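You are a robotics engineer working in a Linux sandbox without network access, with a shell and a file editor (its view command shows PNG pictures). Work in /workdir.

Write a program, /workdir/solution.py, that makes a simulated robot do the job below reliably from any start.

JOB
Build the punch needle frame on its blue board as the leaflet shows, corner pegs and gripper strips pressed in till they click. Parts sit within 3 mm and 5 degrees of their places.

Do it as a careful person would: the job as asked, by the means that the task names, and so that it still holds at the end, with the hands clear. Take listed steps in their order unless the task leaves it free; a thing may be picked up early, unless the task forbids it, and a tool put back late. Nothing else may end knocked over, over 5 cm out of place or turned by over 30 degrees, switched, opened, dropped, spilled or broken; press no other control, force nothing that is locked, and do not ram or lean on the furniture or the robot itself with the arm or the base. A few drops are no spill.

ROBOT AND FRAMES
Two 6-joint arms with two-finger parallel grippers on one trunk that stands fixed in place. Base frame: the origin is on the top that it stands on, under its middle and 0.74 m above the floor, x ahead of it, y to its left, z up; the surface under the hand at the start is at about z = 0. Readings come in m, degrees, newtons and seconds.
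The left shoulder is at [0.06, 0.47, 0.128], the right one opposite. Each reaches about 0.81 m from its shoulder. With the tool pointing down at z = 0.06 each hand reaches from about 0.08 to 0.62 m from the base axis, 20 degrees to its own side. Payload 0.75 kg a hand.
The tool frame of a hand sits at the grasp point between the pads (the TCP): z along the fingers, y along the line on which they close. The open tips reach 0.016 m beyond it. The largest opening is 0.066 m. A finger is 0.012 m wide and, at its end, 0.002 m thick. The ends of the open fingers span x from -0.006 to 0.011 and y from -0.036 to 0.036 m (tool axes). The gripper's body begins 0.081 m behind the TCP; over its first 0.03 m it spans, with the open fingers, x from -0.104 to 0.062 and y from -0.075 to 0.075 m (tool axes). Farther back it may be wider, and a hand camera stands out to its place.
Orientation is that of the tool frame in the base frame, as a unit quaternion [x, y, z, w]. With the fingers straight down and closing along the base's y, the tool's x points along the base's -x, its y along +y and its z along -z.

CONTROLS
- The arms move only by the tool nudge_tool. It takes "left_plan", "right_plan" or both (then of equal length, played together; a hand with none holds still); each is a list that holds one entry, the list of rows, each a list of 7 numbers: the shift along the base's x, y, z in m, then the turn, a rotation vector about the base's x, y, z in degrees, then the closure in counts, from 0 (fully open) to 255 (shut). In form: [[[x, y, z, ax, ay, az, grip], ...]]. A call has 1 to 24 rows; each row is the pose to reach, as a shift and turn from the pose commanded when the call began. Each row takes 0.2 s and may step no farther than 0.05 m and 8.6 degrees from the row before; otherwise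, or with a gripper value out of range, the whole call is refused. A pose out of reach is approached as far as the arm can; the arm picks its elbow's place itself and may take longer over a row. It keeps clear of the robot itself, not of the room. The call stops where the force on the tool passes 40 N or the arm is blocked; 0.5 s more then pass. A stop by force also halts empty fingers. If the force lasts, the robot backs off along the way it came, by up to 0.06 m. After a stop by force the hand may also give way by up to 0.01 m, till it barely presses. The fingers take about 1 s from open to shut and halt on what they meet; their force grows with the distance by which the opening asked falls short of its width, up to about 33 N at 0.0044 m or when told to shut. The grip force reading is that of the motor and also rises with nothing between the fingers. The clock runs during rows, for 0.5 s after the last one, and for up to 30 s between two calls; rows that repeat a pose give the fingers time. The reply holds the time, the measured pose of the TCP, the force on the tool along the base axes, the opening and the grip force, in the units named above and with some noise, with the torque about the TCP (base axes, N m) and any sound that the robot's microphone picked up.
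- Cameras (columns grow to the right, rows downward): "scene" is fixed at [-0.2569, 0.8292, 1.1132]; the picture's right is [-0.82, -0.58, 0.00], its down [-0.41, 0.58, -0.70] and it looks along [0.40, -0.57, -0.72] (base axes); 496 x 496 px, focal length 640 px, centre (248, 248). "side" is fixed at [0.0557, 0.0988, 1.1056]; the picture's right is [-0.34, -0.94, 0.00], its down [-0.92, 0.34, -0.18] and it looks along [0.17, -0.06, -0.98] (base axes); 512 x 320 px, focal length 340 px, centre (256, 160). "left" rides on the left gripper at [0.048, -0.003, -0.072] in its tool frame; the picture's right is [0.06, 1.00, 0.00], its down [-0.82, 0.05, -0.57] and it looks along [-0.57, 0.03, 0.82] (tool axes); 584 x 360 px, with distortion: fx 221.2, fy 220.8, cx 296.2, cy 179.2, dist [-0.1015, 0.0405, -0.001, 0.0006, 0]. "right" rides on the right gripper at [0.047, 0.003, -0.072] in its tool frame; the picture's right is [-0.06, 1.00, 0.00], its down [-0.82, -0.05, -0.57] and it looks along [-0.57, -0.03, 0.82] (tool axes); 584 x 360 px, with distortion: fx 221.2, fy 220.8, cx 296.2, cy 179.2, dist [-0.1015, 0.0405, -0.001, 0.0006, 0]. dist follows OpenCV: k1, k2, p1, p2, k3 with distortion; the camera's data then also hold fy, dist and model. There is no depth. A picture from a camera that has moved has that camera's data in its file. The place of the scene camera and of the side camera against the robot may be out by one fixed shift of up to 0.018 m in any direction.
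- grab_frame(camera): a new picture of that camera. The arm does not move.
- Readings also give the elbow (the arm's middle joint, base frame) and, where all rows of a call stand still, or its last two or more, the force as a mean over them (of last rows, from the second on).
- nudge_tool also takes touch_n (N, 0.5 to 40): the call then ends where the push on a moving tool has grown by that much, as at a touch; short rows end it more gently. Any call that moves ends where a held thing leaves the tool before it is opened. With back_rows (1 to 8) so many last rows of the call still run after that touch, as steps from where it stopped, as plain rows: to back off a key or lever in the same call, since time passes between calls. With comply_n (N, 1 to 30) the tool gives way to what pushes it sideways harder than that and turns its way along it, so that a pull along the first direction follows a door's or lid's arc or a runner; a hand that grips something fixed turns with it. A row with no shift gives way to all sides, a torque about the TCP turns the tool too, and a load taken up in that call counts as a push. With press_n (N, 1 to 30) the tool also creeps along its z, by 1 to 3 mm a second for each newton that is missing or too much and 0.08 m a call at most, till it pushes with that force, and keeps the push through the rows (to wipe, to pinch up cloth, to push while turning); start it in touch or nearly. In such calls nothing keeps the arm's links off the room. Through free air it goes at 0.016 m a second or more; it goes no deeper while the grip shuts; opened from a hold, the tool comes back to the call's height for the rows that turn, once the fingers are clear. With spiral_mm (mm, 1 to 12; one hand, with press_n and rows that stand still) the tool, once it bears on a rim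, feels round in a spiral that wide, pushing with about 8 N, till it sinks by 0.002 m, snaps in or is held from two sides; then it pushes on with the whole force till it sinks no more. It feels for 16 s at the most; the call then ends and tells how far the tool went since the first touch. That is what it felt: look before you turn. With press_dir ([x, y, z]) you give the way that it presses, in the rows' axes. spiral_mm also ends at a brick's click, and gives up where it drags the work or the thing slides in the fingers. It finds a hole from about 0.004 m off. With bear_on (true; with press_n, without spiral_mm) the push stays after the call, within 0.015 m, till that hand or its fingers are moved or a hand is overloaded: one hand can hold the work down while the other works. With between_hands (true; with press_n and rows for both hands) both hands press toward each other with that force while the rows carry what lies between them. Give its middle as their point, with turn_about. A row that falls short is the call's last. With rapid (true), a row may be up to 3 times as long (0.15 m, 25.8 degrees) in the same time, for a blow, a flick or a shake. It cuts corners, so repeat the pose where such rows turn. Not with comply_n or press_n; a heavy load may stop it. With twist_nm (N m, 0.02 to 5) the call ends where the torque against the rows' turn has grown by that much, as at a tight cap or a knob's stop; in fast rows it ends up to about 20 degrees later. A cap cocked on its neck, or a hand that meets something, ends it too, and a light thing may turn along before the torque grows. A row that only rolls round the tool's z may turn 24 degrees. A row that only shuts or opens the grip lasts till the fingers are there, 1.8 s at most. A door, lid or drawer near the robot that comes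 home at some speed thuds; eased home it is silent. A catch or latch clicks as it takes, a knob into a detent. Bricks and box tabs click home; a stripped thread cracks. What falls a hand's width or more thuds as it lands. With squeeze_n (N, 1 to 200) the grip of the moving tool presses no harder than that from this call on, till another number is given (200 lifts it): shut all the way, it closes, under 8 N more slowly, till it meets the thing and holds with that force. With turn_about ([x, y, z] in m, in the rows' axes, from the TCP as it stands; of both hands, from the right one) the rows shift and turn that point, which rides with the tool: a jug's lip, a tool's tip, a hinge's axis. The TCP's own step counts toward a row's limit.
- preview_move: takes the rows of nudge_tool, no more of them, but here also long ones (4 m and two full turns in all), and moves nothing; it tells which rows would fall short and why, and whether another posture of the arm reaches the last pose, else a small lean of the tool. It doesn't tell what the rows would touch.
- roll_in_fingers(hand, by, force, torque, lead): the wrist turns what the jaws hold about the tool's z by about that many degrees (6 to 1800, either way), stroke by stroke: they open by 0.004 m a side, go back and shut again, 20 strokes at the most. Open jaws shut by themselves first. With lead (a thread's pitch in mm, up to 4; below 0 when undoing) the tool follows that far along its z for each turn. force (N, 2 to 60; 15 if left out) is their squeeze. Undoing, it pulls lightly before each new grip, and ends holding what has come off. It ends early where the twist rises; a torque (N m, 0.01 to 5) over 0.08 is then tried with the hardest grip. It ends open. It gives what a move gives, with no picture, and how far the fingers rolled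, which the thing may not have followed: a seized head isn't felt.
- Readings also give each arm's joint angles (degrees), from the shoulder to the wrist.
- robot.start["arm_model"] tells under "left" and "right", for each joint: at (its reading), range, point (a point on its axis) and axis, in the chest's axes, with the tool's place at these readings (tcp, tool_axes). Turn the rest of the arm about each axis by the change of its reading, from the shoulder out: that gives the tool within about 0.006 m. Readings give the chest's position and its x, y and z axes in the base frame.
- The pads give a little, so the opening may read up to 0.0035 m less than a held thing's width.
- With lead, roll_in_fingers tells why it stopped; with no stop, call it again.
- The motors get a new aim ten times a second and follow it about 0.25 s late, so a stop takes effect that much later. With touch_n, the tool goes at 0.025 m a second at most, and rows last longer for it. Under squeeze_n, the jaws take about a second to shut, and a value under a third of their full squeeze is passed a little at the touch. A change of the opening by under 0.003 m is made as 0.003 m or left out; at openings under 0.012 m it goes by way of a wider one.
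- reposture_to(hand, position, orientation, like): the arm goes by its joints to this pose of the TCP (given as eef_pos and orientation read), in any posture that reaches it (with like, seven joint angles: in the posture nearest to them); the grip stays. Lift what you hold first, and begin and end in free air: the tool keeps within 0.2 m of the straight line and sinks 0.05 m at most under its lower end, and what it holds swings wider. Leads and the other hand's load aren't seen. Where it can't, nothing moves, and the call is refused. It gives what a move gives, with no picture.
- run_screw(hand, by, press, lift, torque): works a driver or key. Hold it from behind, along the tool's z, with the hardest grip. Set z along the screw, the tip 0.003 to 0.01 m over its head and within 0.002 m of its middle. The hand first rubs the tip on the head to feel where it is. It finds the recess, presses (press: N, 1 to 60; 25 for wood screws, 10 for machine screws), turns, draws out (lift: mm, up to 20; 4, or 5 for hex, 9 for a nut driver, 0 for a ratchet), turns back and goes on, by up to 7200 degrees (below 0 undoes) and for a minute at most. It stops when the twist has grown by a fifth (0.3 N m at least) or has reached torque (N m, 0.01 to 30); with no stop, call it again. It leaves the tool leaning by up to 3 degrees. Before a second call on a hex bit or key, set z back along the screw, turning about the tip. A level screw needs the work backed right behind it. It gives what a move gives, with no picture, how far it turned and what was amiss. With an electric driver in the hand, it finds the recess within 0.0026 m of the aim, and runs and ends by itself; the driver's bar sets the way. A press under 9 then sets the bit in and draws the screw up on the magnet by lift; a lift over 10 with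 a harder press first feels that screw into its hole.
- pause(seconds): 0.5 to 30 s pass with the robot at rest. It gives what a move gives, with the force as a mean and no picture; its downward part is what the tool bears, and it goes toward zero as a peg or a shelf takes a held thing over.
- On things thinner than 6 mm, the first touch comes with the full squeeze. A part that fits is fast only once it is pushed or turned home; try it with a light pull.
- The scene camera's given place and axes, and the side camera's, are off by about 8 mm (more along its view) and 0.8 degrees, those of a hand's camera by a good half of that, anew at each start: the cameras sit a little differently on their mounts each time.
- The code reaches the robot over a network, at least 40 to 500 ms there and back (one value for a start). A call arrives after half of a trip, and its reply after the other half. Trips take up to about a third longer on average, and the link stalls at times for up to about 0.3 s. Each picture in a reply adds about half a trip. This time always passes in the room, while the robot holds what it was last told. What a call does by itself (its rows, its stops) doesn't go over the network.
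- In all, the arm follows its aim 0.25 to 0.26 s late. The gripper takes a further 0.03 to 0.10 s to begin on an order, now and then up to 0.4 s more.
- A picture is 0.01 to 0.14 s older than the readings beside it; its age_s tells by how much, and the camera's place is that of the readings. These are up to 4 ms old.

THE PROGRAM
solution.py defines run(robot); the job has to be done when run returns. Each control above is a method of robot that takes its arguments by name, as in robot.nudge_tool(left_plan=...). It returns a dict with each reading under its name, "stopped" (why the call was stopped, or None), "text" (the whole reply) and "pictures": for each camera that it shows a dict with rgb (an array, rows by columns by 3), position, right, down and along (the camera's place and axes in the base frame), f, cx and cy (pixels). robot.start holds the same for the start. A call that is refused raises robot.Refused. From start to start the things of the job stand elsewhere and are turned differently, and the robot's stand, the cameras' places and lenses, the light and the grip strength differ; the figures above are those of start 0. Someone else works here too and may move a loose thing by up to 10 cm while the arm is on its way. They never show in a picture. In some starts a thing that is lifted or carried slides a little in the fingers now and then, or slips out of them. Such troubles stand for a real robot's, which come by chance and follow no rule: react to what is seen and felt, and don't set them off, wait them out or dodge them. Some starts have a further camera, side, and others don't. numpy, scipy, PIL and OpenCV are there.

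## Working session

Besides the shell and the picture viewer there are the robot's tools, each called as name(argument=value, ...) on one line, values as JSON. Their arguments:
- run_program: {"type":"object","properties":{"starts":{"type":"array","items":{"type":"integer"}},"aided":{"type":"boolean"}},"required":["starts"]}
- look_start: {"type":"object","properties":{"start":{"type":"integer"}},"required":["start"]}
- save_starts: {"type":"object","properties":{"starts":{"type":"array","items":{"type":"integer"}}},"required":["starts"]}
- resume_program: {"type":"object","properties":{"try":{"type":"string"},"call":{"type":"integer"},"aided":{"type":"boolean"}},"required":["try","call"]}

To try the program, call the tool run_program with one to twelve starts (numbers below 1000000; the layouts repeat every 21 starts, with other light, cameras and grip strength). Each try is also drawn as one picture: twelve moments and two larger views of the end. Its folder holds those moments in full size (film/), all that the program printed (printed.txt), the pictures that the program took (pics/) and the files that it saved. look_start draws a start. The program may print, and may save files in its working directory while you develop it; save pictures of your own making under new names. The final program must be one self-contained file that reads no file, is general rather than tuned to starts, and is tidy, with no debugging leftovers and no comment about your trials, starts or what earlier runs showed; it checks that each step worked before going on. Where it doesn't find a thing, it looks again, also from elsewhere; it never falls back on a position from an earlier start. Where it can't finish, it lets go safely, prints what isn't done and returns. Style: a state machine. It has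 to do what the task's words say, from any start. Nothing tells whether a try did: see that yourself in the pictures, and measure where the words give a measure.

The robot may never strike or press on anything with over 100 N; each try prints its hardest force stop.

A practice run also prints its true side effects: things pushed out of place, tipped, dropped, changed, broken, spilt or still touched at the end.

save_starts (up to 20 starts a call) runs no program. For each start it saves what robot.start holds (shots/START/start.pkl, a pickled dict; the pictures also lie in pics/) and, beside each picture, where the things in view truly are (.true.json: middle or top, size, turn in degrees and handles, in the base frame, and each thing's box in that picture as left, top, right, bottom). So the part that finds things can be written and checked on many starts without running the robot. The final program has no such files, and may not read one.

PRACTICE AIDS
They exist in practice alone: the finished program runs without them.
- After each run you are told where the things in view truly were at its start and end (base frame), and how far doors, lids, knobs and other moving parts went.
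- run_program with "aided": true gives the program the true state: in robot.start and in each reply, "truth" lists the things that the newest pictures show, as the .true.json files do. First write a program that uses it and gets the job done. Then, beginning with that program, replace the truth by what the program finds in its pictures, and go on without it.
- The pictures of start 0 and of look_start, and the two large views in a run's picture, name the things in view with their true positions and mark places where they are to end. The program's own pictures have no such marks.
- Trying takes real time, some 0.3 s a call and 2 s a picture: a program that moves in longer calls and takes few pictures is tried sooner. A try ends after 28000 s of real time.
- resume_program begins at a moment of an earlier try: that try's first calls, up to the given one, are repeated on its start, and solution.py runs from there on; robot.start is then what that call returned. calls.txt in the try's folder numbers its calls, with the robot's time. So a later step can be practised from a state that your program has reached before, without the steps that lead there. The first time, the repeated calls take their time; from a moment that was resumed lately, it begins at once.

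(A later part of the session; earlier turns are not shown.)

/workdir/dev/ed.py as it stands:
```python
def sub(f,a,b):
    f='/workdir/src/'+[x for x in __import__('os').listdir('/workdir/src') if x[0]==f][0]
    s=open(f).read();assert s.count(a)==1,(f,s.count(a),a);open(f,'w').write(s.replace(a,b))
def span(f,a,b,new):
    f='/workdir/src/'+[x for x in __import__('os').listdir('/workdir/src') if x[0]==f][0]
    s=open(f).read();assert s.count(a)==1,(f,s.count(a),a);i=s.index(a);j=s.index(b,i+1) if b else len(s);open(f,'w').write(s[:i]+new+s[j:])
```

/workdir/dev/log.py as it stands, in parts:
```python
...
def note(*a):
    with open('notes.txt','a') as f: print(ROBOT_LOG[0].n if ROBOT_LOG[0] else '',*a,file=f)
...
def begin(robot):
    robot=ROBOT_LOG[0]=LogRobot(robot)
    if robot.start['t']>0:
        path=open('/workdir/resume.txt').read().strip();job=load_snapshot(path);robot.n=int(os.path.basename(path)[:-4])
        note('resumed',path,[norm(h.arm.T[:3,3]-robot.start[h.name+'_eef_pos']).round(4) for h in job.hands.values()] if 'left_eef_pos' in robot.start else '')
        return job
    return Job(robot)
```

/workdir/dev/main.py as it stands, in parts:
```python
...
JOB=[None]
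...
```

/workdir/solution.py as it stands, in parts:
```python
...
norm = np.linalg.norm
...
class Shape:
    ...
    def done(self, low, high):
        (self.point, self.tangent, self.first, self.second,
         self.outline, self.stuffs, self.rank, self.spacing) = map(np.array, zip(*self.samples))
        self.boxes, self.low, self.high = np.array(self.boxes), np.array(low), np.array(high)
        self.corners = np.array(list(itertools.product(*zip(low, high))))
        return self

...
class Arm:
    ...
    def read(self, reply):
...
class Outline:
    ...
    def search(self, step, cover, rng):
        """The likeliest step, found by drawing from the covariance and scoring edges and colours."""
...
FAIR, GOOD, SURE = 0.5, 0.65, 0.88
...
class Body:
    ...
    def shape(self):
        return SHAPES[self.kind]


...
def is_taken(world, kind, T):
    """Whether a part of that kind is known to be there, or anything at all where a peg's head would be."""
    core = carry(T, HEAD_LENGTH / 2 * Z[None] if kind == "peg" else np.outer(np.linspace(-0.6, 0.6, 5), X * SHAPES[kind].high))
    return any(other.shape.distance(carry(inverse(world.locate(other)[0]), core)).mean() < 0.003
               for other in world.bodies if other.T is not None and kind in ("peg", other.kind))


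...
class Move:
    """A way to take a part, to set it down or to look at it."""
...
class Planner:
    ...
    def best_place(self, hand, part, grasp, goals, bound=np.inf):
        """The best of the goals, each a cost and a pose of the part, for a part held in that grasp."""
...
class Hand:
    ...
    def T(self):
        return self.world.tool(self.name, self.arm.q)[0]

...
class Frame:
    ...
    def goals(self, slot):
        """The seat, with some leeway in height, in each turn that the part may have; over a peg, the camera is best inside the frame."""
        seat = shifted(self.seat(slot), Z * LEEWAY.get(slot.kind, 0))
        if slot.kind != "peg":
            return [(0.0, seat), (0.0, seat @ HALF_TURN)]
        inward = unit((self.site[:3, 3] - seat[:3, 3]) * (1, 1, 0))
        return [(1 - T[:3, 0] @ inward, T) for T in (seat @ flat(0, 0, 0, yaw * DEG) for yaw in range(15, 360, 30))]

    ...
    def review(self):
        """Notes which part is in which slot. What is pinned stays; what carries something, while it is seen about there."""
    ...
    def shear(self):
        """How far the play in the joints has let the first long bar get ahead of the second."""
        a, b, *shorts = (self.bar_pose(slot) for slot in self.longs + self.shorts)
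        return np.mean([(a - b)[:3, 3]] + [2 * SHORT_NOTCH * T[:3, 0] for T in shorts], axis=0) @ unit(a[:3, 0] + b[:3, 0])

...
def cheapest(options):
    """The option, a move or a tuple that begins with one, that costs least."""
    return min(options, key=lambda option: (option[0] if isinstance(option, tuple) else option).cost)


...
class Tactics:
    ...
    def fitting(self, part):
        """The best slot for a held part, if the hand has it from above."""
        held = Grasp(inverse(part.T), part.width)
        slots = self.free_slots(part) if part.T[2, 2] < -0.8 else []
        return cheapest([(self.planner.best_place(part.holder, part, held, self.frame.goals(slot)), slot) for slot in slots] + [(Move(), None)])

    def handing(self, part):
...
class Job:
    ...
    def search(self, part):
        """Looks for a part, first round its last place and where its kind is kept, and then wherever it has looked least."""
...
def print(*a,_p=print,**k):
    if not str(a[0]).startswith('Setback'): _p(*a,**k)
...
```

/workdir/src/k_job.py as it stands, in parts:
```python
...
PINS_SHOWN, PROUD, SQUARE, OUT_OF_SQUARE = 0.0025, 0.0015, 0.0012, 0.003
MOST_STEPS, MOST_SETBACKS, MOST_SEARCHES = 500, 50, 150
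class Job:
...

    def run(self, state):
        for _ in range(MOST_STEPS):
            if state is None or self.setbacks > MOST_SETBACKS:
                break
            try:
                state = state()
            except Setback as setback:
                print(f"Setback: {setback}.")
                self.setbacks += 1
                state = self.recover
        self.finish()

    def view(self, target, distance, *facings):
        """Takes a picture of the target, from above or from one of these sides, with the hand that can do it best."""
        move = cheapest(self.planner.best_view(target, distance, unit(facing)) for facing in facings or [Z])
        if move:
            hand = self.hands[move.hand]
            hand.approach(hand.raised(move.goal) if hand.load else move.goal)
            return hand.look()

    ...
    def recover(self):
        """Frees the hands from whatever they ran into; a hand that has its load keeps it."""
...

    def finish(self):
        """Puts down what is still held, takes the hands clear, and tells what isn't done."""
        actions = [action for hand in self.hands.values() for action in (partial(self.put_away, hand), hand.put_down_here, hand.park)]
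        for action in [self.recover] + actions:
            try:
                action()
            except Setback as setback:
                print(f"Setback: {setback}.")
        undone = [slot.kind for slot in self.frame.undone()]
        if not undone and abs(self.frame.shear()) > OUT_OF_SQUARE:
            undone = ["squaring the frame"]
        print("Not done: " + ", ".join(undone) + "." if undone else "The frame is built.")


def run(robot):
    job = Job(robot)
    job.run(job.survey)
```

```bash
cd /workdir && cat src/g_plan.py
```

```text
# ------------------------------------------------------------------ planning

CARRY_HEIGHT, HOVER, RUN_UP = 0.062, 0.045, 0.005
HALF_TURN = pose(R=turn(Z * np.pi))
CAMERA_PLACE, SIGHT = np.array([0.047, 0, -0.071]), turn(-Y * 16 * DEG) @ Z
FINGER_LEVELS = np.array([0, 3, 6, 10, 14, 19, 25, 32, 42, 55]) / 1000
PALM = np.array([*itertools.product((-0.035, 0.03), (-0.075, 0.075), (-0.081, -0.111)),
                 *itertools.product((-0.104, -0.05, 0.062), (-0.03, 0.03), (-0.081, -0.111, -0.16)),
                 *itertools.product((0.035, 0.065), (-0.022, 0.022), (-0.066,))])


def finger_points(opening):
    back, along, out, side = np.meshgrid(FINGER_LEVELS, np.linspace(0, 1, 4), (0, 1), (1, -1))
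    x = -0.0014 - 0.367 * back + along * (0.0098 + 0.567 * back)
    return np.stack([x, side * (opening / 2 + out * (0.002 + 0.438 * back)), FINGER_TIP[2] - back], -1).reshape(-1, 3)


def hand_points(opening):
    return np.vstack([finger_points(opening), PALM])


def backed(T, distance):
    return shifted(T, -distance * T[:3, 2])


def other_hand(hand):
    return HANDS[1 - HANDS.index(hand)]


@dataclass
class Grasp:
    """The tool's pose in a part's frame, and the part's width between the pads."""
    tool: np.ndarray
    width: float
    cost: float = 0.0


def tips_at(point, R):
    return pose(point, R) @ pose(-FINGER_TIP)


def side_up(T):
    """The quarter turns about a bar's or a strip's length that bring its z to the face that lies up."""
    return pose(R=turn(X * np.pi / 2 * round(np.arctan2(-T[2, 1], T[2, 2]) / (np.pi / 2))))


def beam_grasps(part, up, at_end=False):
    """Grasps across a bar or a strip from the face `up`. A strip is best held with its near end in the camera's view."""
    length, width, height = abs(up[:3, :3].T @ part.shape.high)
    depth, fuss = (0.015, 40) if "bar" in part.kind else (0.005, 70)
    best = np.array((0.042, -0.042) if at_end else {"long strip": 0.032, "short strip": 0.012}.get(part.kind, 0.0))
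    return [Grasp(up @ flat(0, 0, 0, flip) @ tips_at((-offset, 0, height - depth), turn(Y * pitch * DEG) @ DOWN), 2 * width,
                  abs(offset - best).min() * fuss + abs(pitch) / 20)
            for offset in np.array([-60, -42, -32, -24, -12, 0, 12, 24, 32, 42, 60]) / 1000 if abs(offset) < length - 0.012
            for flip in (0, np.pi) for pitch in (0, 15, -15, 30, -30)]


PEG_LYING = pose(R=turn(Y * np.pi / 2))
PEG_DEPTHS = ((0.0048, 0.0), (0.0028, 1.5))


def shank_grasps():
    """Grasps of a lying peg by its shank, with its head free on the camera's side."""
    return [Grasp(inverse(PEG_LYING) @ pose(R=turn(X * roll * DEG)) @ tips_at((-0.010, 0, -depth), turn(Z * np.pi) @ DOWN),
                  2 * SHANK_RADIUS, abs(roll) / 25 + cost) for roll in (0, 10, -10, 20, -20) for depth, cost in PEG_DEPTHS]


def lying_peg_grasps():
    """Any grasps of a lying peg: from end to end, or across its head or shank. Next to a wall the tool leans away from it
    and stands off the middle, so that one finger grazes the peg."""
    head, shank, middle = 2 * HEAD_RADIUS, 2 * SHANK_RADIUS, (HEAD_LENGTH - SHANK_LENGTH) / 2
    leans = [(0, 0)] + [(side * roll, -side * aside) for side in (1, -1) for roll, aside in ((15, 0), (23, 0), (30, 0), (10, 0.003), (17, 0.003))]
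    across = [(along, aside, roll, 0, pitch, width, cost + 1000 * abs(aside))
              for along, width, cost in ((0.007, head, 0), (0.01, head, 1), (-0.007, shank, 0.5), (-0.010, shank, 0), (-0.015, shank, 0), (-0.019, shank, 1))
              for roll, aside in leans for pitch in (0, 20, -20, 35, -35)]
    lengthwise = [(middle, aside, roll, 90, 0, HEAD_LENGTH + SHANK_LENGTH, 0.3 + 500 * abs(aside))
                  for roll in (0, 15, -15, 30, -30) for aside in (0, 0.003, -0.003)]
    return [Grasp(inverse(PEG_LYING) @ pose(R=turn(X * roll * DEG)) @ flat(along, aside, 0, (yaw + flip) * DEG) @
                  tips_at(-depth * Z, turn(Y * pitch * DEG) @ DOWN), width, (abs(pitch) + abs(roll)) / 25 + cost + shallow)
            for along, aside, roll, yaw, pitch, width, cost in across + lengthwise for flip in (0, 180) for depth, shallow in PEG_DEPTHS]


def upright_peg_grasps(head_up=True, pitches=(0,)):
    """Grasps of a peg from the end that is up."""
    end, width = (pose(0.0035 * Z), 2 * HEAD_RADIUS) if head_up else (pose(-0.009 * Z, DOWN), 2 * SHANK_RADIUS)
    return [Grasp(end @ tips_at((0, 0, 0), turn(Z * yaw * DEG) @ turn(Y * pitch * DEG) @ DOWN), width)
            for yaw in range(0, 360, 45) for pitch in pitches]


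def any_grasps(part):
    """Grasps for moving a part as it lies."""
    if part.kind != "peg":
        return beam_grasps(part, side_up(part.T))
    return lying_peg_grasps() if abs(part.T[2, 2]) < 0.9 else upright_peg_grasps(part.T[2, 2] > 0, (40, -40))


def fingertip_presses(part):
    """Poses of the shut fingers on the middle of a part's top."""
    return [Grasp(tips_at(Z * part.shape.high[2], turn(Z * yaw * DEG) @ DOWN), 0.0) for yaw in range(0, 360, 45)]


def end_pushes(part, way):
    """Poses of the shut fingers with one of their edges a little short of a bar's end, to push it that way along its x."""
    start, (root, far, near, outer, shoulder) = part.shape.high * (-way, 0, 1) - way * RUN_UP * X, finger_lines(0, 0)
    return [Grasp(pose(start, turn(Z * np.pi * (way * side > 0)) @ DOWN) @ pose(-tip - (tip - top) * 0.012 / (top - tip)[2]), 0.0, cost)
            for side, tip, top, cost in ((1, near, shoulder, 0.0), (-1, far, root, 0.5))]


def shoves(part):
    """For the ends and sides of a lying part, and for a peg's shoulder, the way to push in the part's own axes
    and poses of the shut fingers a little short of that place."""
    up = inverse(PEG_LYING) if part.kind == "peg" else side_up(part.T)
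    corners = carry(inverse(up), part.shape.corners)
    low, high = corners.min(0), corners.max(0)
    level = Z * max(low[2] + 0.004, high[2] - 0.013)
    places = [(low * X + level, X), (high * X + level, -X)] + [(Z * (SHANK_RADIUS + 0.0016), X)] * (part.kind == "peg")
    places += [(0.6 * end * X - high * way + level, way) for end in (low, high) for way in (Y, -Y)]
    leans = [0 * X] + [turn(Z * side * DEG) @ X * 25 * DEG for side in range(0, 360, 45)]
    turns = [(turn(lean) @ turn(Z * yaw * DEG) @ DOWN, 1.5 * norm(lean)) for lean in leans for yaw in range(0, 360, 45)]
    for place, way in places:
        tip = place - (RUN_UP + 0.008) * way
        yield up[:3, :3] @ way, [Grasp(up @ tips_at(tip + Z * 0.005 * abs(R[2, 0]), R), 0.0, cost) for R, cost in turns]


@dataclass
class Move:
    """A way to take a part, to set it down or to look at it."""
    cost: float = np.inf
    hand: str = None
    grasp: Grasp = None
    opening: float = None
    goal: np.ndarray = None

    def __bool__(self):
        return bool(np.isfinite(self.cost))


class Planner:
    """Chooses grasps and places that the arms reach and that leave the fingers room."""

    def __init__(self, world):
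        self.world, self.failures = world, {hand: [] for hand in HANDS}

    def posture(self, hand, T):
        errors = self.world.errors[hand]
        return self.world.chains[hand].inverse(shifted(T, -errors[BASE][:3])) - errors[OFFSET]

    def awkwardness(self, hand, *poses):
        """The cost of being near a joint's limit, of being stretched out, and of poses that the arm has failed to reach."""
        postures = np.array([self.posture(hand, T) for T in poses])
        margin = joint_margin(postures)
        if margin < 0:
            return np.inf
        failures = sum(any(norm(T[:3, 3] - F[:3, 3]) < 0.03 and np.sum(T[:3, :3] * F[:3, :3]) > 2.9 for T in poses) for F in self.failures[hand])
        return max(0, 1 - margin / 0.25) ** 2 + (max(0, 48 * DEG - postures[:, 2].min()) / (15 * DEG)) ** 2 + 2 * failures

    def robot_gap(self, points):
        """From each point to the mast and to the room that the arms keep round their feet."""
        height, gaps = points[..., 2], [norm(points[..., :2], axis=-1) - 0.045]
        for chain in self.world.chains.values():
            away = norm(points[..., :2] - chain.shoulder[:2], axis=-1)
            gaps.append(away - np.interp(height, (0.07, 0.085), (0.122, 0.07)))
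        return np.min(gaps, axis=0)

    def scenery_gap(self, points):
        """From each point to the zones of the leaflet behind the board and of the cloths beyond its ends."""
        if self.world.board.T is None:
            return np.ones(points.shape[:-1])
        u, v, height = np.moveaxis(carry(inverse(self.world.board.T), points), -1, 0)
        leaflet = np.maximum(BOARD_HALF[0] + 0.035 + 0.35 * height - u, abs(points[..., 1]) - 0.37)
        cloths = np.maximum.reduce([BOARD_HALF[1] + 0.05 - abs(v), abs(u) - 0.12, height - np.where(v > 0, 0.1, 0.06)])
        return np.minimum(leaflet, cloths)

    def fixture_gap(self, points):
        return np.minimum(self.robot_gap(points), self.scenery_gap(points))

    def part_gap(self, points, ignore, reach=0.03):
        """From each point to the rack and to the parts that lie about, as far as `reach`."""
        gap = np.full(len(points), reach)
        for body in self.world.bodies:
            if body.T is not None and not body.holder and body is not ignore:
                local = carry(inverse(body.T), points)
                near = ((local > body.shape.low - reach) & (local < body.shape.high + reach)).all(1)
                if near.any():
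                    gap[near] = np.minimum(gap[near], body.shape.distance(local[near]))
        return gap

    def strain(self, hand, T, width, part):
        """What speaks against the hand standing at T round a part, and the opening that leaves most room."""
        cost = self.awkwardness(hand, T, backed(T, HOVER))
        if not np.isfinite(cost):
            return cost, None
        room, opening = -1, None
        for spare in (0.009, 0.006, 0.004, 0.003, 0.002) if width else (0.009,):
            if spare > room:
                points = carry(T, hand_points(width + 2 * spare if width else 0))
                floor = (points[:, 2] - ground(self.world, points)).min()
                gap = min(spare, self.part_gap(points, part, 0.01).min(), 3 * floor)
                if gap > room:
                    room, opening = gap, width + 2 * spare
        to_robot, to_scenery = self.robot_gap(points).min(), self.scenery_gap(points).min()
        if room < 0.0008 or to_robot < -0.005 or to_scenery < -0.05:
            return np.inf, None
        return cost + (0.003 / room) ** 2 + (max(0, 0.01 - to_robot) / 0.006) ** 2 + (max(0, 0.015 - to_scenery) / 0.015) ** 2, opening

    def best_place(self, hand, part, grasp, goals, bound=np.inf):
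        """The best of the goals, each a cost and a pose of the part, for a part held in that grasp."""
        best = Move()
        if part.kind == "peg":
            grasp = replace(grasp, tool=inverse(hanging(inverse(grasp.tool), Z)))
        for cost, goal in sorted(goals, key=lambda g: g[0]):
            if cost < min(best.cost, bound):
                strain, opening = self.strain(hand, goal @ grasp.tool, grasp.width, part)
                if cost + strain < best.cost:
                    best = Move(cost + strain, hand, grasp, opening, goal)
        return best

    def best_pick(self, hands, part, grasps, goals=None):
        """The best hand and grasp for taking a part, with a view to the goals."""
        best = Move()
        for grasp, hand in itertools.product(sorted(grasps, key=lambda g: g.cost), hands):
            if grasp.cost < best.cost:
                cost, opening = self.strain(hand, part.T @ grasp.tool, grasp.width, part)
                cost += grasp.cost + 1.5 * sum(np.allclose(grasp.tool, tool) for tool in part.failed_grasps)
                if goals is not None and cost < best.cost:
                    cost += self.best_place(hand, part, grasp, goals, best.cost - cost).cost
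                if cost < best.cost:
                    best = Move(cost, hand, grasp, opening)
        return best

    def best_shove(self, part, grasps, push):
        """The best hand and pose of the shut fingers for pushing a part by so much."""
        best = Move()
        for grasp, hand in itertools.product(grasps, HANDS):
            cost = grasp.cost
            for share, ignore in ((0, None), (0.5, part), (1, part)):
                if cost < best.cost:
                    cost += self.strain(hand, shifted(part.T @ grasp.tool, share * push), 0.0, ignore)[0] / 2
            if cost < best.cost:
                best = Move(cost, hand, grasp)
        return best

    def best_view(self, target, distance, facing=Z):
        """The best hand and pose for looking at the target from about that side."""
        best = Move()
        for aside, yaw, pitch, roll in itertools.product((0 * Z, X, -X, Y, -Y, Z), range(0, 360, 30), (16, 0, -15, -30, 30), (0, 20, -20)):
            way, R = unit(facing + 0.4 * aside), turn(Z * yaw * DEG) @ turn(Y * pitch * DEG) @ turn(X * roll * DEG) @ DOWN
            off_sight = (-way @ R - SIGHT) / (0.2, 0.6, 0.4)
            cost = norm(aside) + off_sight @ off_sight + abs(roll) / 50
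            for hand in HANDS if cost < min(best.cost, 3) else ():
                T = pose(target + way * distance - R @ CAMERA_PLACE, R)
                total = cost + self.awkwardness(hand, T)
                if total < best.cost:
                    points = carry(T, hand_points(FULL_OPENING))
                    if points[:, 2].min() > 0.045 and self.fixture_gap(points).min() > 0.01:
                        best = Move(total, hand, goal=T)
        return best

    def best_meeting(self, part, grasps):
        """Where the other hand can best take a held part, with both tools leaning alike toward each other."""
        giver, taker, held, best = part.holder, other_hand(part.holder), inverse(part.T), Move()
        points = hand_points(0.03)
        for grasp in sorted(grasps, key=lambda g: g.cost):
            palms = norm(carry(held, PALM)[:, None] - carry(grasp.tool, points), axis=2).min()
            fingers = norm(carry(held, finger_points(part.width))[:, None]
                           - carry(grasp.tool, np.vstack([finger_points(grasp.width + spare) for spare in (0, 0.016)])), axis=2).min()
            base = grasp.cost + (0.03 / palms) ** 4 + (0.006 / fingers) ** 4
            if base > min(best.cost, 12):
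                continue
            down, across = unit(held[:3, 2] + grasp.tool[:3, 2]), unit(held[:3, 2] - grasp.tool[:3, 2])
            toward = Y * np.sign(self.world.chains[taker].shoulder[1])
            square = np.c_[toward, np.cross(-Z, toward), -Z] @ np.array([across, np.cross(down, across), down])
            lowest = np.vstack([carry(held, points), carry(grasp.tool, points), part.shape.corners])
            for x, y, yaw, lean in itertools.product((0.24, 0.29, 0.34), (-0.07, 0), (0, 25, -25), (0, 15, -15, -30)):
                cost = base + abs(yaw) / 100 + abs(lean) / 100 + 2 * abs(y + 0.07)
                if cost < best.cost:
                    R = turn(Z * yaw * DEG) @ turn(Y * lean * DEG) @ square
                    T = pose((x, y, CARRY_HEIGHT + 0.01 - (lowest @ R[2]).min()), R)
                    cost += self.awkwardness(giver, T @ held, backed(T @ held, HOVER))
                    cost += self.awkwardness(taker, T @ grasp.tool, backed(T @ grasp.tool, HOVER))
                    if cost < best.cost:
                        best = Move(cost, taker, grasp, grasp.width + 0.016, T)
        return best

    def spots(self, part, hands, site, count=8):
        """Free level places, away from the frame's site and in reach of the hands, as (cost, x, y, yaw)."""
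        cell, low = 0.005, np.array([0.0, -0.6])
        grid = np.dstack([*(low[:, None, None] + cell * np.indices((110, 250))), np.full((110, 250), 0.012)])
        edge = (abs(carry(inverse(self.world.board.T), grid)[..., :2]) - BOARD_HALF).max(-1)
        to_site = (abs(carry(inverse(site), grid)[..., :2]) - SITE_HALF).max(-1)
        free = np.minimum.reduce([self.part_gap(grid.reshape(-1, 3), part, 0.05).reshape(edge.shape),
                                  self.fixture_gap(grid), to_site, abs(edge) + 0.014])
        centres = grid[::3, ::3, :2].reshape(-1, 2)
        costs = np.where(edge[::3, ::3].ravel() < 0, 0.0, 4.0 if part.kind == "long bar" else 0.6)
        costs += norm(centres - self.world.locate(part)[0][:2, 3], axis=1) + np.maximum(centres[:, 0] - 0.38, 0) * 20
        for hand in hands:
            radius = norm(centres - self.world.chains[hand].shoulder[:2], axis=1)
            costs += np.where((radius > 0.2) & (radius < 0.56), (np.maximum(radius - 0.45, 0) / 0.12) ** 2, np.inf)
        length, width = (SHANK_LENGTH, HEAD_RADIUS) if part.kind == "peg" else part.shape.high[:2]
        found = []
        for yaw in np.arange(0, 180, 15) * DEG:
            points = centres[:, None] + np.outer(np.linspace(-length, length, 15), turn(Z * yaw)[:2, 0])
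            gaps = lookup(free.astype(np.float32), ((points - low) / cell)[..., ::-1]) - width
            room = np.minimum(gaps.min(1) * 1.6, gaps[:, 5:10].min(1))
            level = np.ptp(lookup(np.sign(edge).astype(np.float32), ((points - low) / cell)[..., ::-1]), axis=1) == 0
            total = np.where(level & (room > 0.014), costs + (0.02 / np.clip(room, 0.014, 0.035)) ** 2, np.inf)
            found.append((total.min(), *centres[total.argmin()], yaw))
        return [spot for spot in sorted(found)[:count] if np.isfinite(spot[0])]
```

```bash
cd /workdir/dev && cat > /tmp/e1.py <<'EOF'
from ed import *
span('k','''    def run(self, state):''','''    def view(self, target''','''    def run(self, state):
        for _ in range(MOST_STEPS):
            if state is None or self.setbacks > MOST_SETBACKS:
                break
            state = self.attempt(state)
        self.finish()

    def attempt(self, state):
        """Runs a state and gives the next. Whatever goes wrong in it is told, and leads to recover."""
        try:
            return state()
        except Exception as setback:
            print(f"Setback: {setback}.")
            self.setbacks += 1
            return self.recover

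''')
span('k','''    def finish(self):''','''def run(robot):''','''    def finish(self):
        """Puts down what is still held, takes the hands clear, and tells what isn't done."""
        self.attempt(self.recover)
        for hand in self.hands.values():
            for action in (partial(self.put_away, hand), hand.put_down_here, hand.park):
                self.attempt(action)
        self.frame.review()
        undone = [slot.kind for slot in self.frame.undone()]
        if not undone and abs(self.frame.shear()) > OUT_OF_SQUARE:
            undone = ["squaring the frame"]
        print("Not done: " + ", ".join(undone) + "." if undone else "The frame is built.")


''')
EOF
cat ed.py; PYTHONPATH=. python3 /tmp/e1.py; cd ..; cat build.sh; tail -32 src/k_job.py; sed -n 20,45p src/k_job.py; ./build.sh src/*.py; head -30 solution.py
```

```text
def sub(f,a,b):
    f='/workdir/src/'+[x for x in __import__('os').listdir('/workdir/src') if x[0]==f][0]
    s=open(f).read();assert s.count(a)==1,(f,s.count(a),a);open(f,'w').write(s.replace(a,b))
def span(f,a,b,new):
    f='/workdir/src/'+[x for x in __import__('os').listdir('/workdir/src') if x[0]==f][0]
    s=open(f).read();assert s.count(a)==1,(f,s.count(a),a);i=s.index(a);j=s.index(b,i+1) if b else len(s);open(f,'w').write(s[:i]+new+s[j:])
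#!/bin/bash
# build.sh files... -> solution.py
cd /workdir; cat "$@" > solution.py; python3 -c "import ast;ast.parse(open('solution.py').read())" && wc -l solution.py
            seat = frame.seat(bar)
            self.view(seat[:3, 3], 0.17, Z + 0.9 * seat[:3, 1], Z - 0.9 * seat[:3, 1])
        frame.review()
        for slot in fastened:
            if slot.part and slot.tries < 3 and frame.misfit(slot, slot.part)[2] > PROUD:
                return partial(self.press, slot)
        if not frame.undone() and abs(frame.shear()) > SQUARE + 0.0003 * self.squarings and self.squarings < 6:
            return self.square
        self.inspections += 1
        return self.choose if frame.undone() or (self.inspections < 3 and any(part.missed >= 2 for part in frame.parts())) else None

    def put_away(self, hand):
        move = hand.load and self.tactics.setting_down(hand.load)
        if move:
            self.set_down(hand.load, move)

    def finish(self):
        """Puts down what is still held, takes the hands clear, and tells what isn't done."""
        self.attempt(self.recover)
        for hand in self.hands.values():
            for action in (partial(self.put_away, hand), hand.put_down_here, hand.park):
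                self.attempt(action)
        self.frame.review()
        undone = [slot.kind for slot in self.frame.undone()]
        if not undone and abs(self.frame.shear()) > OUT_OF_SQUARE:
            undone = ["squaring the frame"]
        print("Not done: " + ", ".join(undone) + "." if undone else "The frame is built.")


def run(robot):
    job = Job(robot)
    job.run(job.survey)
        self.world, self.palette = World(arms, robot.start), Palette()
        self.planner, self.frame = Planner(self.world), Frame(self.world)
        self.tactics = Tactics(self.world, self.planner, self.frame)
        self.hands = {name: Hand(arms[name], self.world, self.planner, self.palette) for name in HANDS}
        for name, hand in self.hands.items():
            hand.other = self.hands[other_hand(name)]
        self.searches, self.setbacks, self.inspections, self.squarings = np.zeros(len(SEARCH_PLACES)), 0, 0, 0

    def run(self, state):
        for _ in range(MOST_STEPS):
            if state is None or self.setbacks > MOST_SETBACKS:
                break
            state = self.attempt(state)
        self.finish()

    def attempt(self, state):
        """Runs a state and gives the next. Whatever goes wrong in it is told, and leads to recover."""
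        try:
            return state()
        except Exception as setback:
            print(f"Setback: {setback}.")
            self.setbacks += 1
            return self.recover

    def view(self, target, distance, *facings):
        """Takes a picture of the target, from above or from one of these sides, with the hand that can do it best."""
2636 solution.py
import itertools
from dataclasses import dataclass, field, replace
from functools import partial

import cv2
import numpy as np
from scipy.spatial.transform import Rotation

cv2.setNumThreads(1)

# ------------------------------------------------------------------ poses

X, Y, Z = np.eye(3)
DOWN = np.diag([-1.0, 1.0, -1.0])
DEG = np.pi / 180
norm = np.linalg.norm


def unit(v):
    return v / np.maximum(norm(v, axis=-1, keepdims=True), 1e-12)


def skew(v):
    return np.array([[0, -v[2], v[1]], [v[2], 0, -v[0]], [-v[1], v[0], 0]])


def turn(rotvec):
    return cv2.Rodrigues(np.asarray(rotvec, float).reshape(3, 1))[0]
```

```bash
cd /workdir && python3 - <<'EOF'
s=open('src/a_math.py').read()
doc='''"""Builds the punch needle frame on its board in the leaflet's order: long bars, short bars, corner pegs, long strips, short strips.

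The hand cameras find the board and the parts and fit their known shapes to the pictures; the same fits show how the arms
differ from their readings. The left hand builds; the right one fetches what lies on its side. Class Job is the state machine."""

'''
if not s.startswith('"""'): open('src/a_math.py','w').write(doc+s)
EOF
./build.sh src/*.py; python3 - <<'EOF'
import ast,re,collections
src=open('/workdir/solution.py').read();t=ast.parse(src)
uses=collections.Counter()
for n in ast.walk(t):
    if isinstance(n,ast.Name) and isinstance(n.ctx,ast.Load): uses[n.id]+=1
    if isinstance(n,ast.Attribute) and isinstance(n.ctx,ast.Load): uses[n.attr]+=1
    if isinstance(n,ast.keyword) and n.arg: uses[n.arg]+=0
for n in ast.walk(t):
    if isinstance(n,(ast.FunctionDef,ast.ClassDef)) and not uses[n.name] and not n.name.startswith('__'): print('unused def',n.name)
    if isinstance(n,ast.Attribute) and isinstance(n.ctx,ast.Store) and not uses[n.attr]: print('unused attr',n.attr)
for n in t.body:
    if isinstance(n,ast.Assign):
        for x in ast.walk(n):
            if isinstance(x,ast.Name) and isinstance(x.ctx,ast.Store) and not uses[x.id]: print('unused const',x.id)
    if isinstance(n,(ast.Import,ast.ImportFrom)):
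        for a in n.names:
            if not uses[a.asname or a.name]: print('unused import',a.name)
for f in ast.walk(t):
    if isinstance(f,ast.FunctionDef):
        loads={x.id for x in ast.walk(f) if isinstance(x,ast.Name) and isinstance(x.ctx,ast.Load)}
        st={x.id for x in ast.walk(f) if isinstance(x,ast.Name) and isinstance(x.ctx,ast.Store)}|{a.arg for a in f.args.args}
        d=st-loads-{'_','self'}
        if d: print('unused local',f.name,d)
L=src.split('\n');print('long',[(i+1,len(l)) for i,l in enumerate(L) if len(l)>140])
print([l for l in L if re.search(r'open\(|pickle|truth|print\(|# [^-]|time\.',l)])
EOF
```

```text
2641 solution.py
unused local end_pushes {'outer'}
long [(1279, 141), (1355, 146), (1357, 157), (1437, 145), (2137, 144)]
['            print(f"Setback: {setback}.")', '        print("Not done: " + ", ".join(undone) + "." if undone else "The frame is built.")']
```

```bash
cd /workdir && grep -n '"""' -A0 src/d_vision.py src/f_find.py | cut -c1-190
```

```text
src/d_vision.py:11:    """One frame of a hand camera, with the joint angles and the opening that it was taken at."""
--
src/d_vision.py:26:        """Pixels of points in the camera's frame."""
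--
src/d_vision.py:35:        """Notes for each pixel how far it is from the fingers and from the picture's border."""
--
src/d_vision.py:47:        """The room round the pixels of points in the camera's frame; zero where they don't show."""
--
src/d_vision.py:53:        """How strongly the face of a strip that lies toward T's z is ribbed by pins; zero where it doesn't show."""
--
src/d_vision.py:69:    """Tells the materials by their colours, taken against the felt's so that a camera's tint drops out.
--
src/d_vision.py:72:    a weight, a mean colour and the lower triangle of the root of its covariance."""
--
src/d_vision.py:124:    """How a shape fits a picture: the step to its best pose, what the edges tell about it, and how well they agree."""
--
src/d_vision.py:139:    """The edge points of one shape that a camera can see."""
--
src/d_vision.py:172:        """Pixels, outward normals, and how far each pixel moves along its normal with the shape's step."""
--
src/d_vision.py:187:        """The strength of edges along each normal, in steps of half a pixel."""
--
src/d_vision.py:193:        """How far along each normal the likeliest edge lies, and how strong it is."""
--
src/d_vision.py:203:        """How much the pixels along each normal look like that point's stuff."""
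--
src/d_vision.py:211:        """By how many pixels the edges may be off."""
--
src/d_vision.py:216:        """The likeliest step, found by drawing from the covariance and scoring edges and colours."""
--
src/d_vision.py:239:        """The best of as many searches as the doubt about the pose calls for, judged by the edges that show in that pose."""
--
src/d_vision.py:254:        """Draws the shape onto the nearest edges. Blur may make the whole outline a little wider or narrower."""
--
src/f_find.py:6:    """Pictures laid onto a map of the bench, the steepest and nearest view counting most."""
--
src/f_find.py:16:        """The maps of some images of each picture, taken at these heights, and where anything was seen."""
--
src/f_find.py:30:        """Weights that sum to one inside the boxes (x0, x1, half width) and to minus one in a rim round them."""
--
src/f_find.py:38:        """The best places as (score, x, y, yaw), given a map of scores for each yaw."""
--
src/f_find.py:57:    """The height of the table, the board or the given flat-lying bodies under each point."""
--
src/f_find.py:68:    """The pose in which a part comes to rest there: a peg on its side, the others right way up."""
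--
src/f_find.py:99:    """Starts from each of the clearest pictures of one camera in turn, and keeps the fit that most edges agree with."""
--
src/f_find.py:116:    """Dark spots in light wood."""
--
src/f_find.py:140:    """Likely places of parts of one kind, each as a list of poses to choose from."""
--
src/f_find.py:169:    """Whether the peg's head would be in line with another's, so that the picture can't tell the two apart."""
--
src/f_find.py:176:    """Fits a guess to the pictures that show it best; gives how well it fits, and the better pose."""
--
src/f_find.py:201:    """Whether a part of that kind is known to be there, or anything at all where a peg's head would be."""
--
src/f_find.py:208:    """Looks in the pictures for the parts whose places aren't known. It takes clearer evidence to hold a bar for tipped,
src/f_find.py:209:    and to find a part far off the board or where it has been given up before."""
```

```bash
cd /workdir/dev && cat > /tmp/e1.py <<'EOF'
from ed import *
sub('g','''(root, far, near, outer, shoulder) = part.shape.high''','''(root, far, near, _, shoulder) = part.shape.high''')
sub('g','''    leans = [(0, 0)] + [(side * roll, -side * aside) for side in (1, -1) for roll, aside in ((15, 0), (23, 0), (30, 0), (10, 0.003), (17, 0.003))]
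    across = [(along, aside, roll, 0, pitch, width, cost + 1000 * abs(aside))
              for along, width, cost in ((0.007, head, 0), (0.01, head, 1), (-0.007, shank, 0.5), (-0.010, shank, 0), (-0.015, shank, 0), (-0.019, shank, 1))
              for roll, aside in leans for pitch in (0, 20, -20, 35, -35)]
''','''    leans = [(0, 0)] + [(side * roll, -side * aside) for side in (1, -1)
                        for roll, aside in ((15, 0), (23, 0), (30, 0), (10, 0.003), (17, 0.003))]
    places = ((0.007, head, 0), (0.01, head, 1), (-0.007, shank, 0.5), (-0.010, shank, 0), (-0.015, shank, 0), (-0.019, shank, 1))
    across = [(along, aside, roll, 0, pitch, width, cost + 1000 * abs(aside))
              for along, width, cost in places for roll, aside in leans for pitch in (0, 20, -20, 35, -35)]
''')
sub('g','''        failures = sum(any(norm(T[:3, 3] - F[:3, 3]) < 0.03 and np.sum(T[:3, :3] * F[:3, :3]) > 2.9 for T in poses) for F in self.failures[hand])
''','''        failures = sum(any(norm(T[:3, 3] - F[:3, 3]) < 0.03 and np.sum(T[:3, :3] * F[:3, :3]) > 2.9 for T in poses)
                       for F in self.failures[hand])
''')
sub('j','''        return cheapest([(self.planner.best_place(part.holder, part, held, self.frame.goals(slot)), slot) for slot in slots] + [(Move(), None)])
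''','''        options = [(self.planner.best_place(part.holder, part, held, self.frame.goals(slot)), slot) for slot in slots]
        return cheapest(options + [(Move(), None)])
''')
EOF
PYTHONPATH=. python3 /tmp/e1.py; cd ..; ./build.sh src/*.py; awk 'length>140{print NR": "$0}' solution.py
```

```text
2644 solution.py
1279:             if lost and quality > min(SURE, GOOD + 0.07 * max(losses - 1, 0) + 1.5 * max(astray - 0.06, 0)) and not is_taken(world, kind, T):
```

```bash
cd /workdir && sed -n 200,240p src/f_find.py
```

```text
def is_taken(world, kind, T):
    """Whether a part of that kind is known to be there, or anything at all where a peg's head would be."""
    core = carry(T, HEAD_LENGTH / 2 * Z[None] if kind == "peg" else np.outer(np.linspace(-0.6, 0.6, 5), X * SHAPES[kind].high))
    return any(other.shape.distance(carry(inverse(world.locate(other)[0]), core)).mean() < 0.003
               for other in world.bodies if other.T is not None and kind in ("peg", other.kind))


def find_parts(world, pictures):
    """Looks in the pictures for the parts whose places aren't known. It takes clearer evidence to hold a bar for tipped,
    and to find a part far off the board or where it has been given up before."""
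    merit = lambda test: test[0] - 0.15 * test[2]
    for kind in KIT:
        lost = [part for part in world.parts if part.kind == kind and part.T is None]
        found = []
        former = [[part.last_pose] for part in lost if part.last_pose is not None]
        for poses in guesses(world, pictures, kind) + former if lost and pictures else []:
            tests = []
            for T in poses:
                quality, T = put_to_test(world, pictures, lost[0], T)
                tipped = "bar" in kind and T[2, 2] < 0.7
                tests.append((quality - 0.04 * bool(tests), T, tipped))
                if quality > SURE:
                    break
            found.append(max(tests, key=merit))
        for quality, T, _ in sorted(found, key=merit, reverse=True):
            losses = sum(norm(T[:3, 3] - place) < 0.015 for place in world.losses)
            astray = (abs(carry(inverse(world.board.T), T[:3, 3])[:2]) - BOARD_HALF).max()
            if lost and quality > min(SURE, GOOD + 0.07 * max(losses - 1, 0) + 1.5 * max(astray - 0.06, 0)) and not is_taken(world, kind, T):
                part = lost.pop()
                world.put(part, T, six(0.0015, 0.12 if kind == "peg" else 0.025))
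                part.pins_known = False
```

```bash
cd /workdir/dev && cat > /tmp/e1.py <<'EOF'
from ed import *
sub('f','''            if lost and quality > min(SURE, GOOD + 0.07 * max(losses - 1, 0) + 1.5 * max(astray - 0.06, 0)) and not is_taken(world, kind, T):
''','''            needed = min(SURE, GOOD + 0.07 * max(losses - 1, 0) + 1.5 * max(astray - 0.06, 0))
            if lost and quality > needed and not is_taken(world, kind, T):
''')
EOF
PYTHONPATH=. python3 /tmp/e1.py; cd ..; ./build.sh src/*.py; awk 'length>140{print NR": "$0}' solution.py; python3 -c "import solution" && md5sum solution.py; rm -rf /tmp/src_bak11; cp -r src /tmp/src_bak11
```

```text
2645 solution.py
6178cf656ebe9793119c5a6e24c146d2  solution.py
```

```bash
cd /workdir && cat > dev/giveup.py <<'EOF'
def run(robot):
    job=JOB[0]=begin(robot)
    job.run(None)
    note('END')
EOF
./build.sh src/*.py dev/log.py dev/main.py dev/giveup.py; grep -n "FIT\|HAND_OVER" runs/047_start185/notes.txt | head -8; ls runs/047_start185/snap | sort -n | head -20 | tr '\n' ' '
```

```text
2764 solution.py
28:73 FIT s1 p2 [left c0.1 o48 g[-2.3 -0.1  0.2] at[0.37 0.19 0.02]] t=137
47:129 FIT s0 p1 [left c0.1 o48 g[ 0.5  0.  -3.3] at[0.21 0.19 0.02]] t=206
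66:183 FIT s3 p3 [left c0.1 o48 g[ 1.1 -0.  -3.2] at[0.29 0.09 0.02]] t=272
94:255 FIT s2 p4 [left c0.1 o48 g[-0.3 -0.  -3.4] at[0.29 0.28 0.02]] t=412
122:327 HAND_OVER p9 [left c0.8 o34 g[0.  0.  3.5] at[ 0.29 -0.07  0.09]] t=554
132:353 FIT s7 p9 [left c0.1 o36 g[-2.5 -0.2  3.8] at[0.37 0.09 0.04]] t=597
151:391 HAND_OVER p11 [left c0.8 o34 g[0.  0.  3.5] at[ 0.29 -0.07  0.09]] t=653
161:419 FIT s5 p11 [left c0.2 o36 g[-0.2  0.   2.7] at[0.37 0.29 0.04]] t=702
0.pkl 52.pkl 73.pkl 111.pkl 129.pkl 167.pkl 183.pkl 213.pkl 236.pkl 255.pkl 285.pkl 307.pkl 327.pkl 353.pkl 375.pkl 391.pkl 419.pkl 453.pkl 472.pkl 497.pkl 
```

```bash
cd /workdir && echo /workdir/runs/047_start185/snap/255.pkl > resume.txt
```

```text
(no output)
```

resume_program(try="047_start185", call=255, aided=true)

```text
start 185: the program ran to its end; ended at 439 s after 17 calls; force stops 0; side effects: none; picture: runs/048_start185/film.png
truly, at the start (base frame, m): long frame bar middle [0.232, 0.395, 0.02], turned -90.0 degrees; short frame bar middle [0.286, 0.308, 0.02], turned 91.0 degrees; short frame bar middle [0.408, 0.456, 0.02], turned 75.0 degrees; long gripper strip middle [0.122, -0.152, 0.012], turned 5.0 degrees; long gripper strip middle [0.279, -0.128, 0.015], turned -90.0 degrees; short gripper strip middle [0.186, 0.007, 0.015], turned 110.0 degrees; short gripper strip middle [0.391, -0.14, 0.015], turned -90.0 degrees; corner peg middle [0.15, -0.282, 0.009], turned -127.0 degrees; corner peg middle [0.151, -0.313, 0.009], turned 127.0 degrees; corner peg middle [0.431, -0.235, 0.017], turned 20.0 degrees; corner peg middle [0.437, -0.184, 0.017], turned -97.0 degrees; long frame bar middle [0.419, 0.112, 0.02], turned -78.0 degrees; frame kit board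 middle [0.317, 0.105, 0.016], turned -90.0 degrees; frame leaflet middle [0.622, 0.112, 0.133], turned -91.0 degrees; cream napkin middle [0.327, -0.442, 0.022], its own corners [[0.408, -0.372, 0.001], [0.369, -0.493, 0.001], [0.342, -0.557, 0.001], [0.297, -0.387, 0.045]], 24% lying open
truly, at the end (base frame, m): long frame bar middle [0.218, 0.186, 0.02], turned -90.0 degrees; short frame bar middle [0.307, 0.375, 0.02], turned 0.0 degrees; short frame bar middle [0.298, 0.086, 0.02], turned 180.0 degrees; long gripper strip middle [0.122, -0.152, 0.012], turned 5.0 degrees; long gripper strip middle [0.279, -0.128, 0.015], turned -90.0 degrees; short gripper strip middle [0.186, 0.007, 0.015], turned 110.0 degrees; short gripper strip middle [0.391, -0.14, 0.015], turned -90.0 degrees; corner peg middle [0.15, -0.282, 0.009], turned -127.0 degrees; corner peg middle [0.151, -0.313, 0.009], turned 127.0 degrees; corner peg middle [0.427, -0.235, 0.017], turned 110.0 degrees; corner peg middle [0.436, -0.181, 0.017], turned 173.0 degrees; long frame bar middle [0.378, 0.185, 0.02], turned -90.0 degrees; cream napkin middle [0.327, -0.442, 0.022], its own corners [[0.408, -0.372, 0.001], [0.369, -0.493, 0.001], [0.342, -0.557, 0.001], [0.297, -0.387, 0.045]], 24% lying open; yellow t-shirt middle [0.286, 0.68, 0.032], its own corners (two of the hem, then the upper outer ends) [[0.29, 0.601, 0.001], [0.282, 0.673, 0.001], [0.384, 0.729, 0.001], [0.209, 0.625, 0.001]], the middle of its top edge [0.308, 0.764, 0.005], 20% lying open; frame kit board middle [0.317, 0.105, 0.016], turned -90.0 degrees
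Not done: short bar, peg, peg, peg, peg, long strip, long strip, short strip, short strip.
```

```bash
cd /workdir && ./build.sh src/*.py && md5sum solution.py
```

```text
2645 solution.py
6178cf656ebe9793119c5a6e24c146d2  solution.py
```

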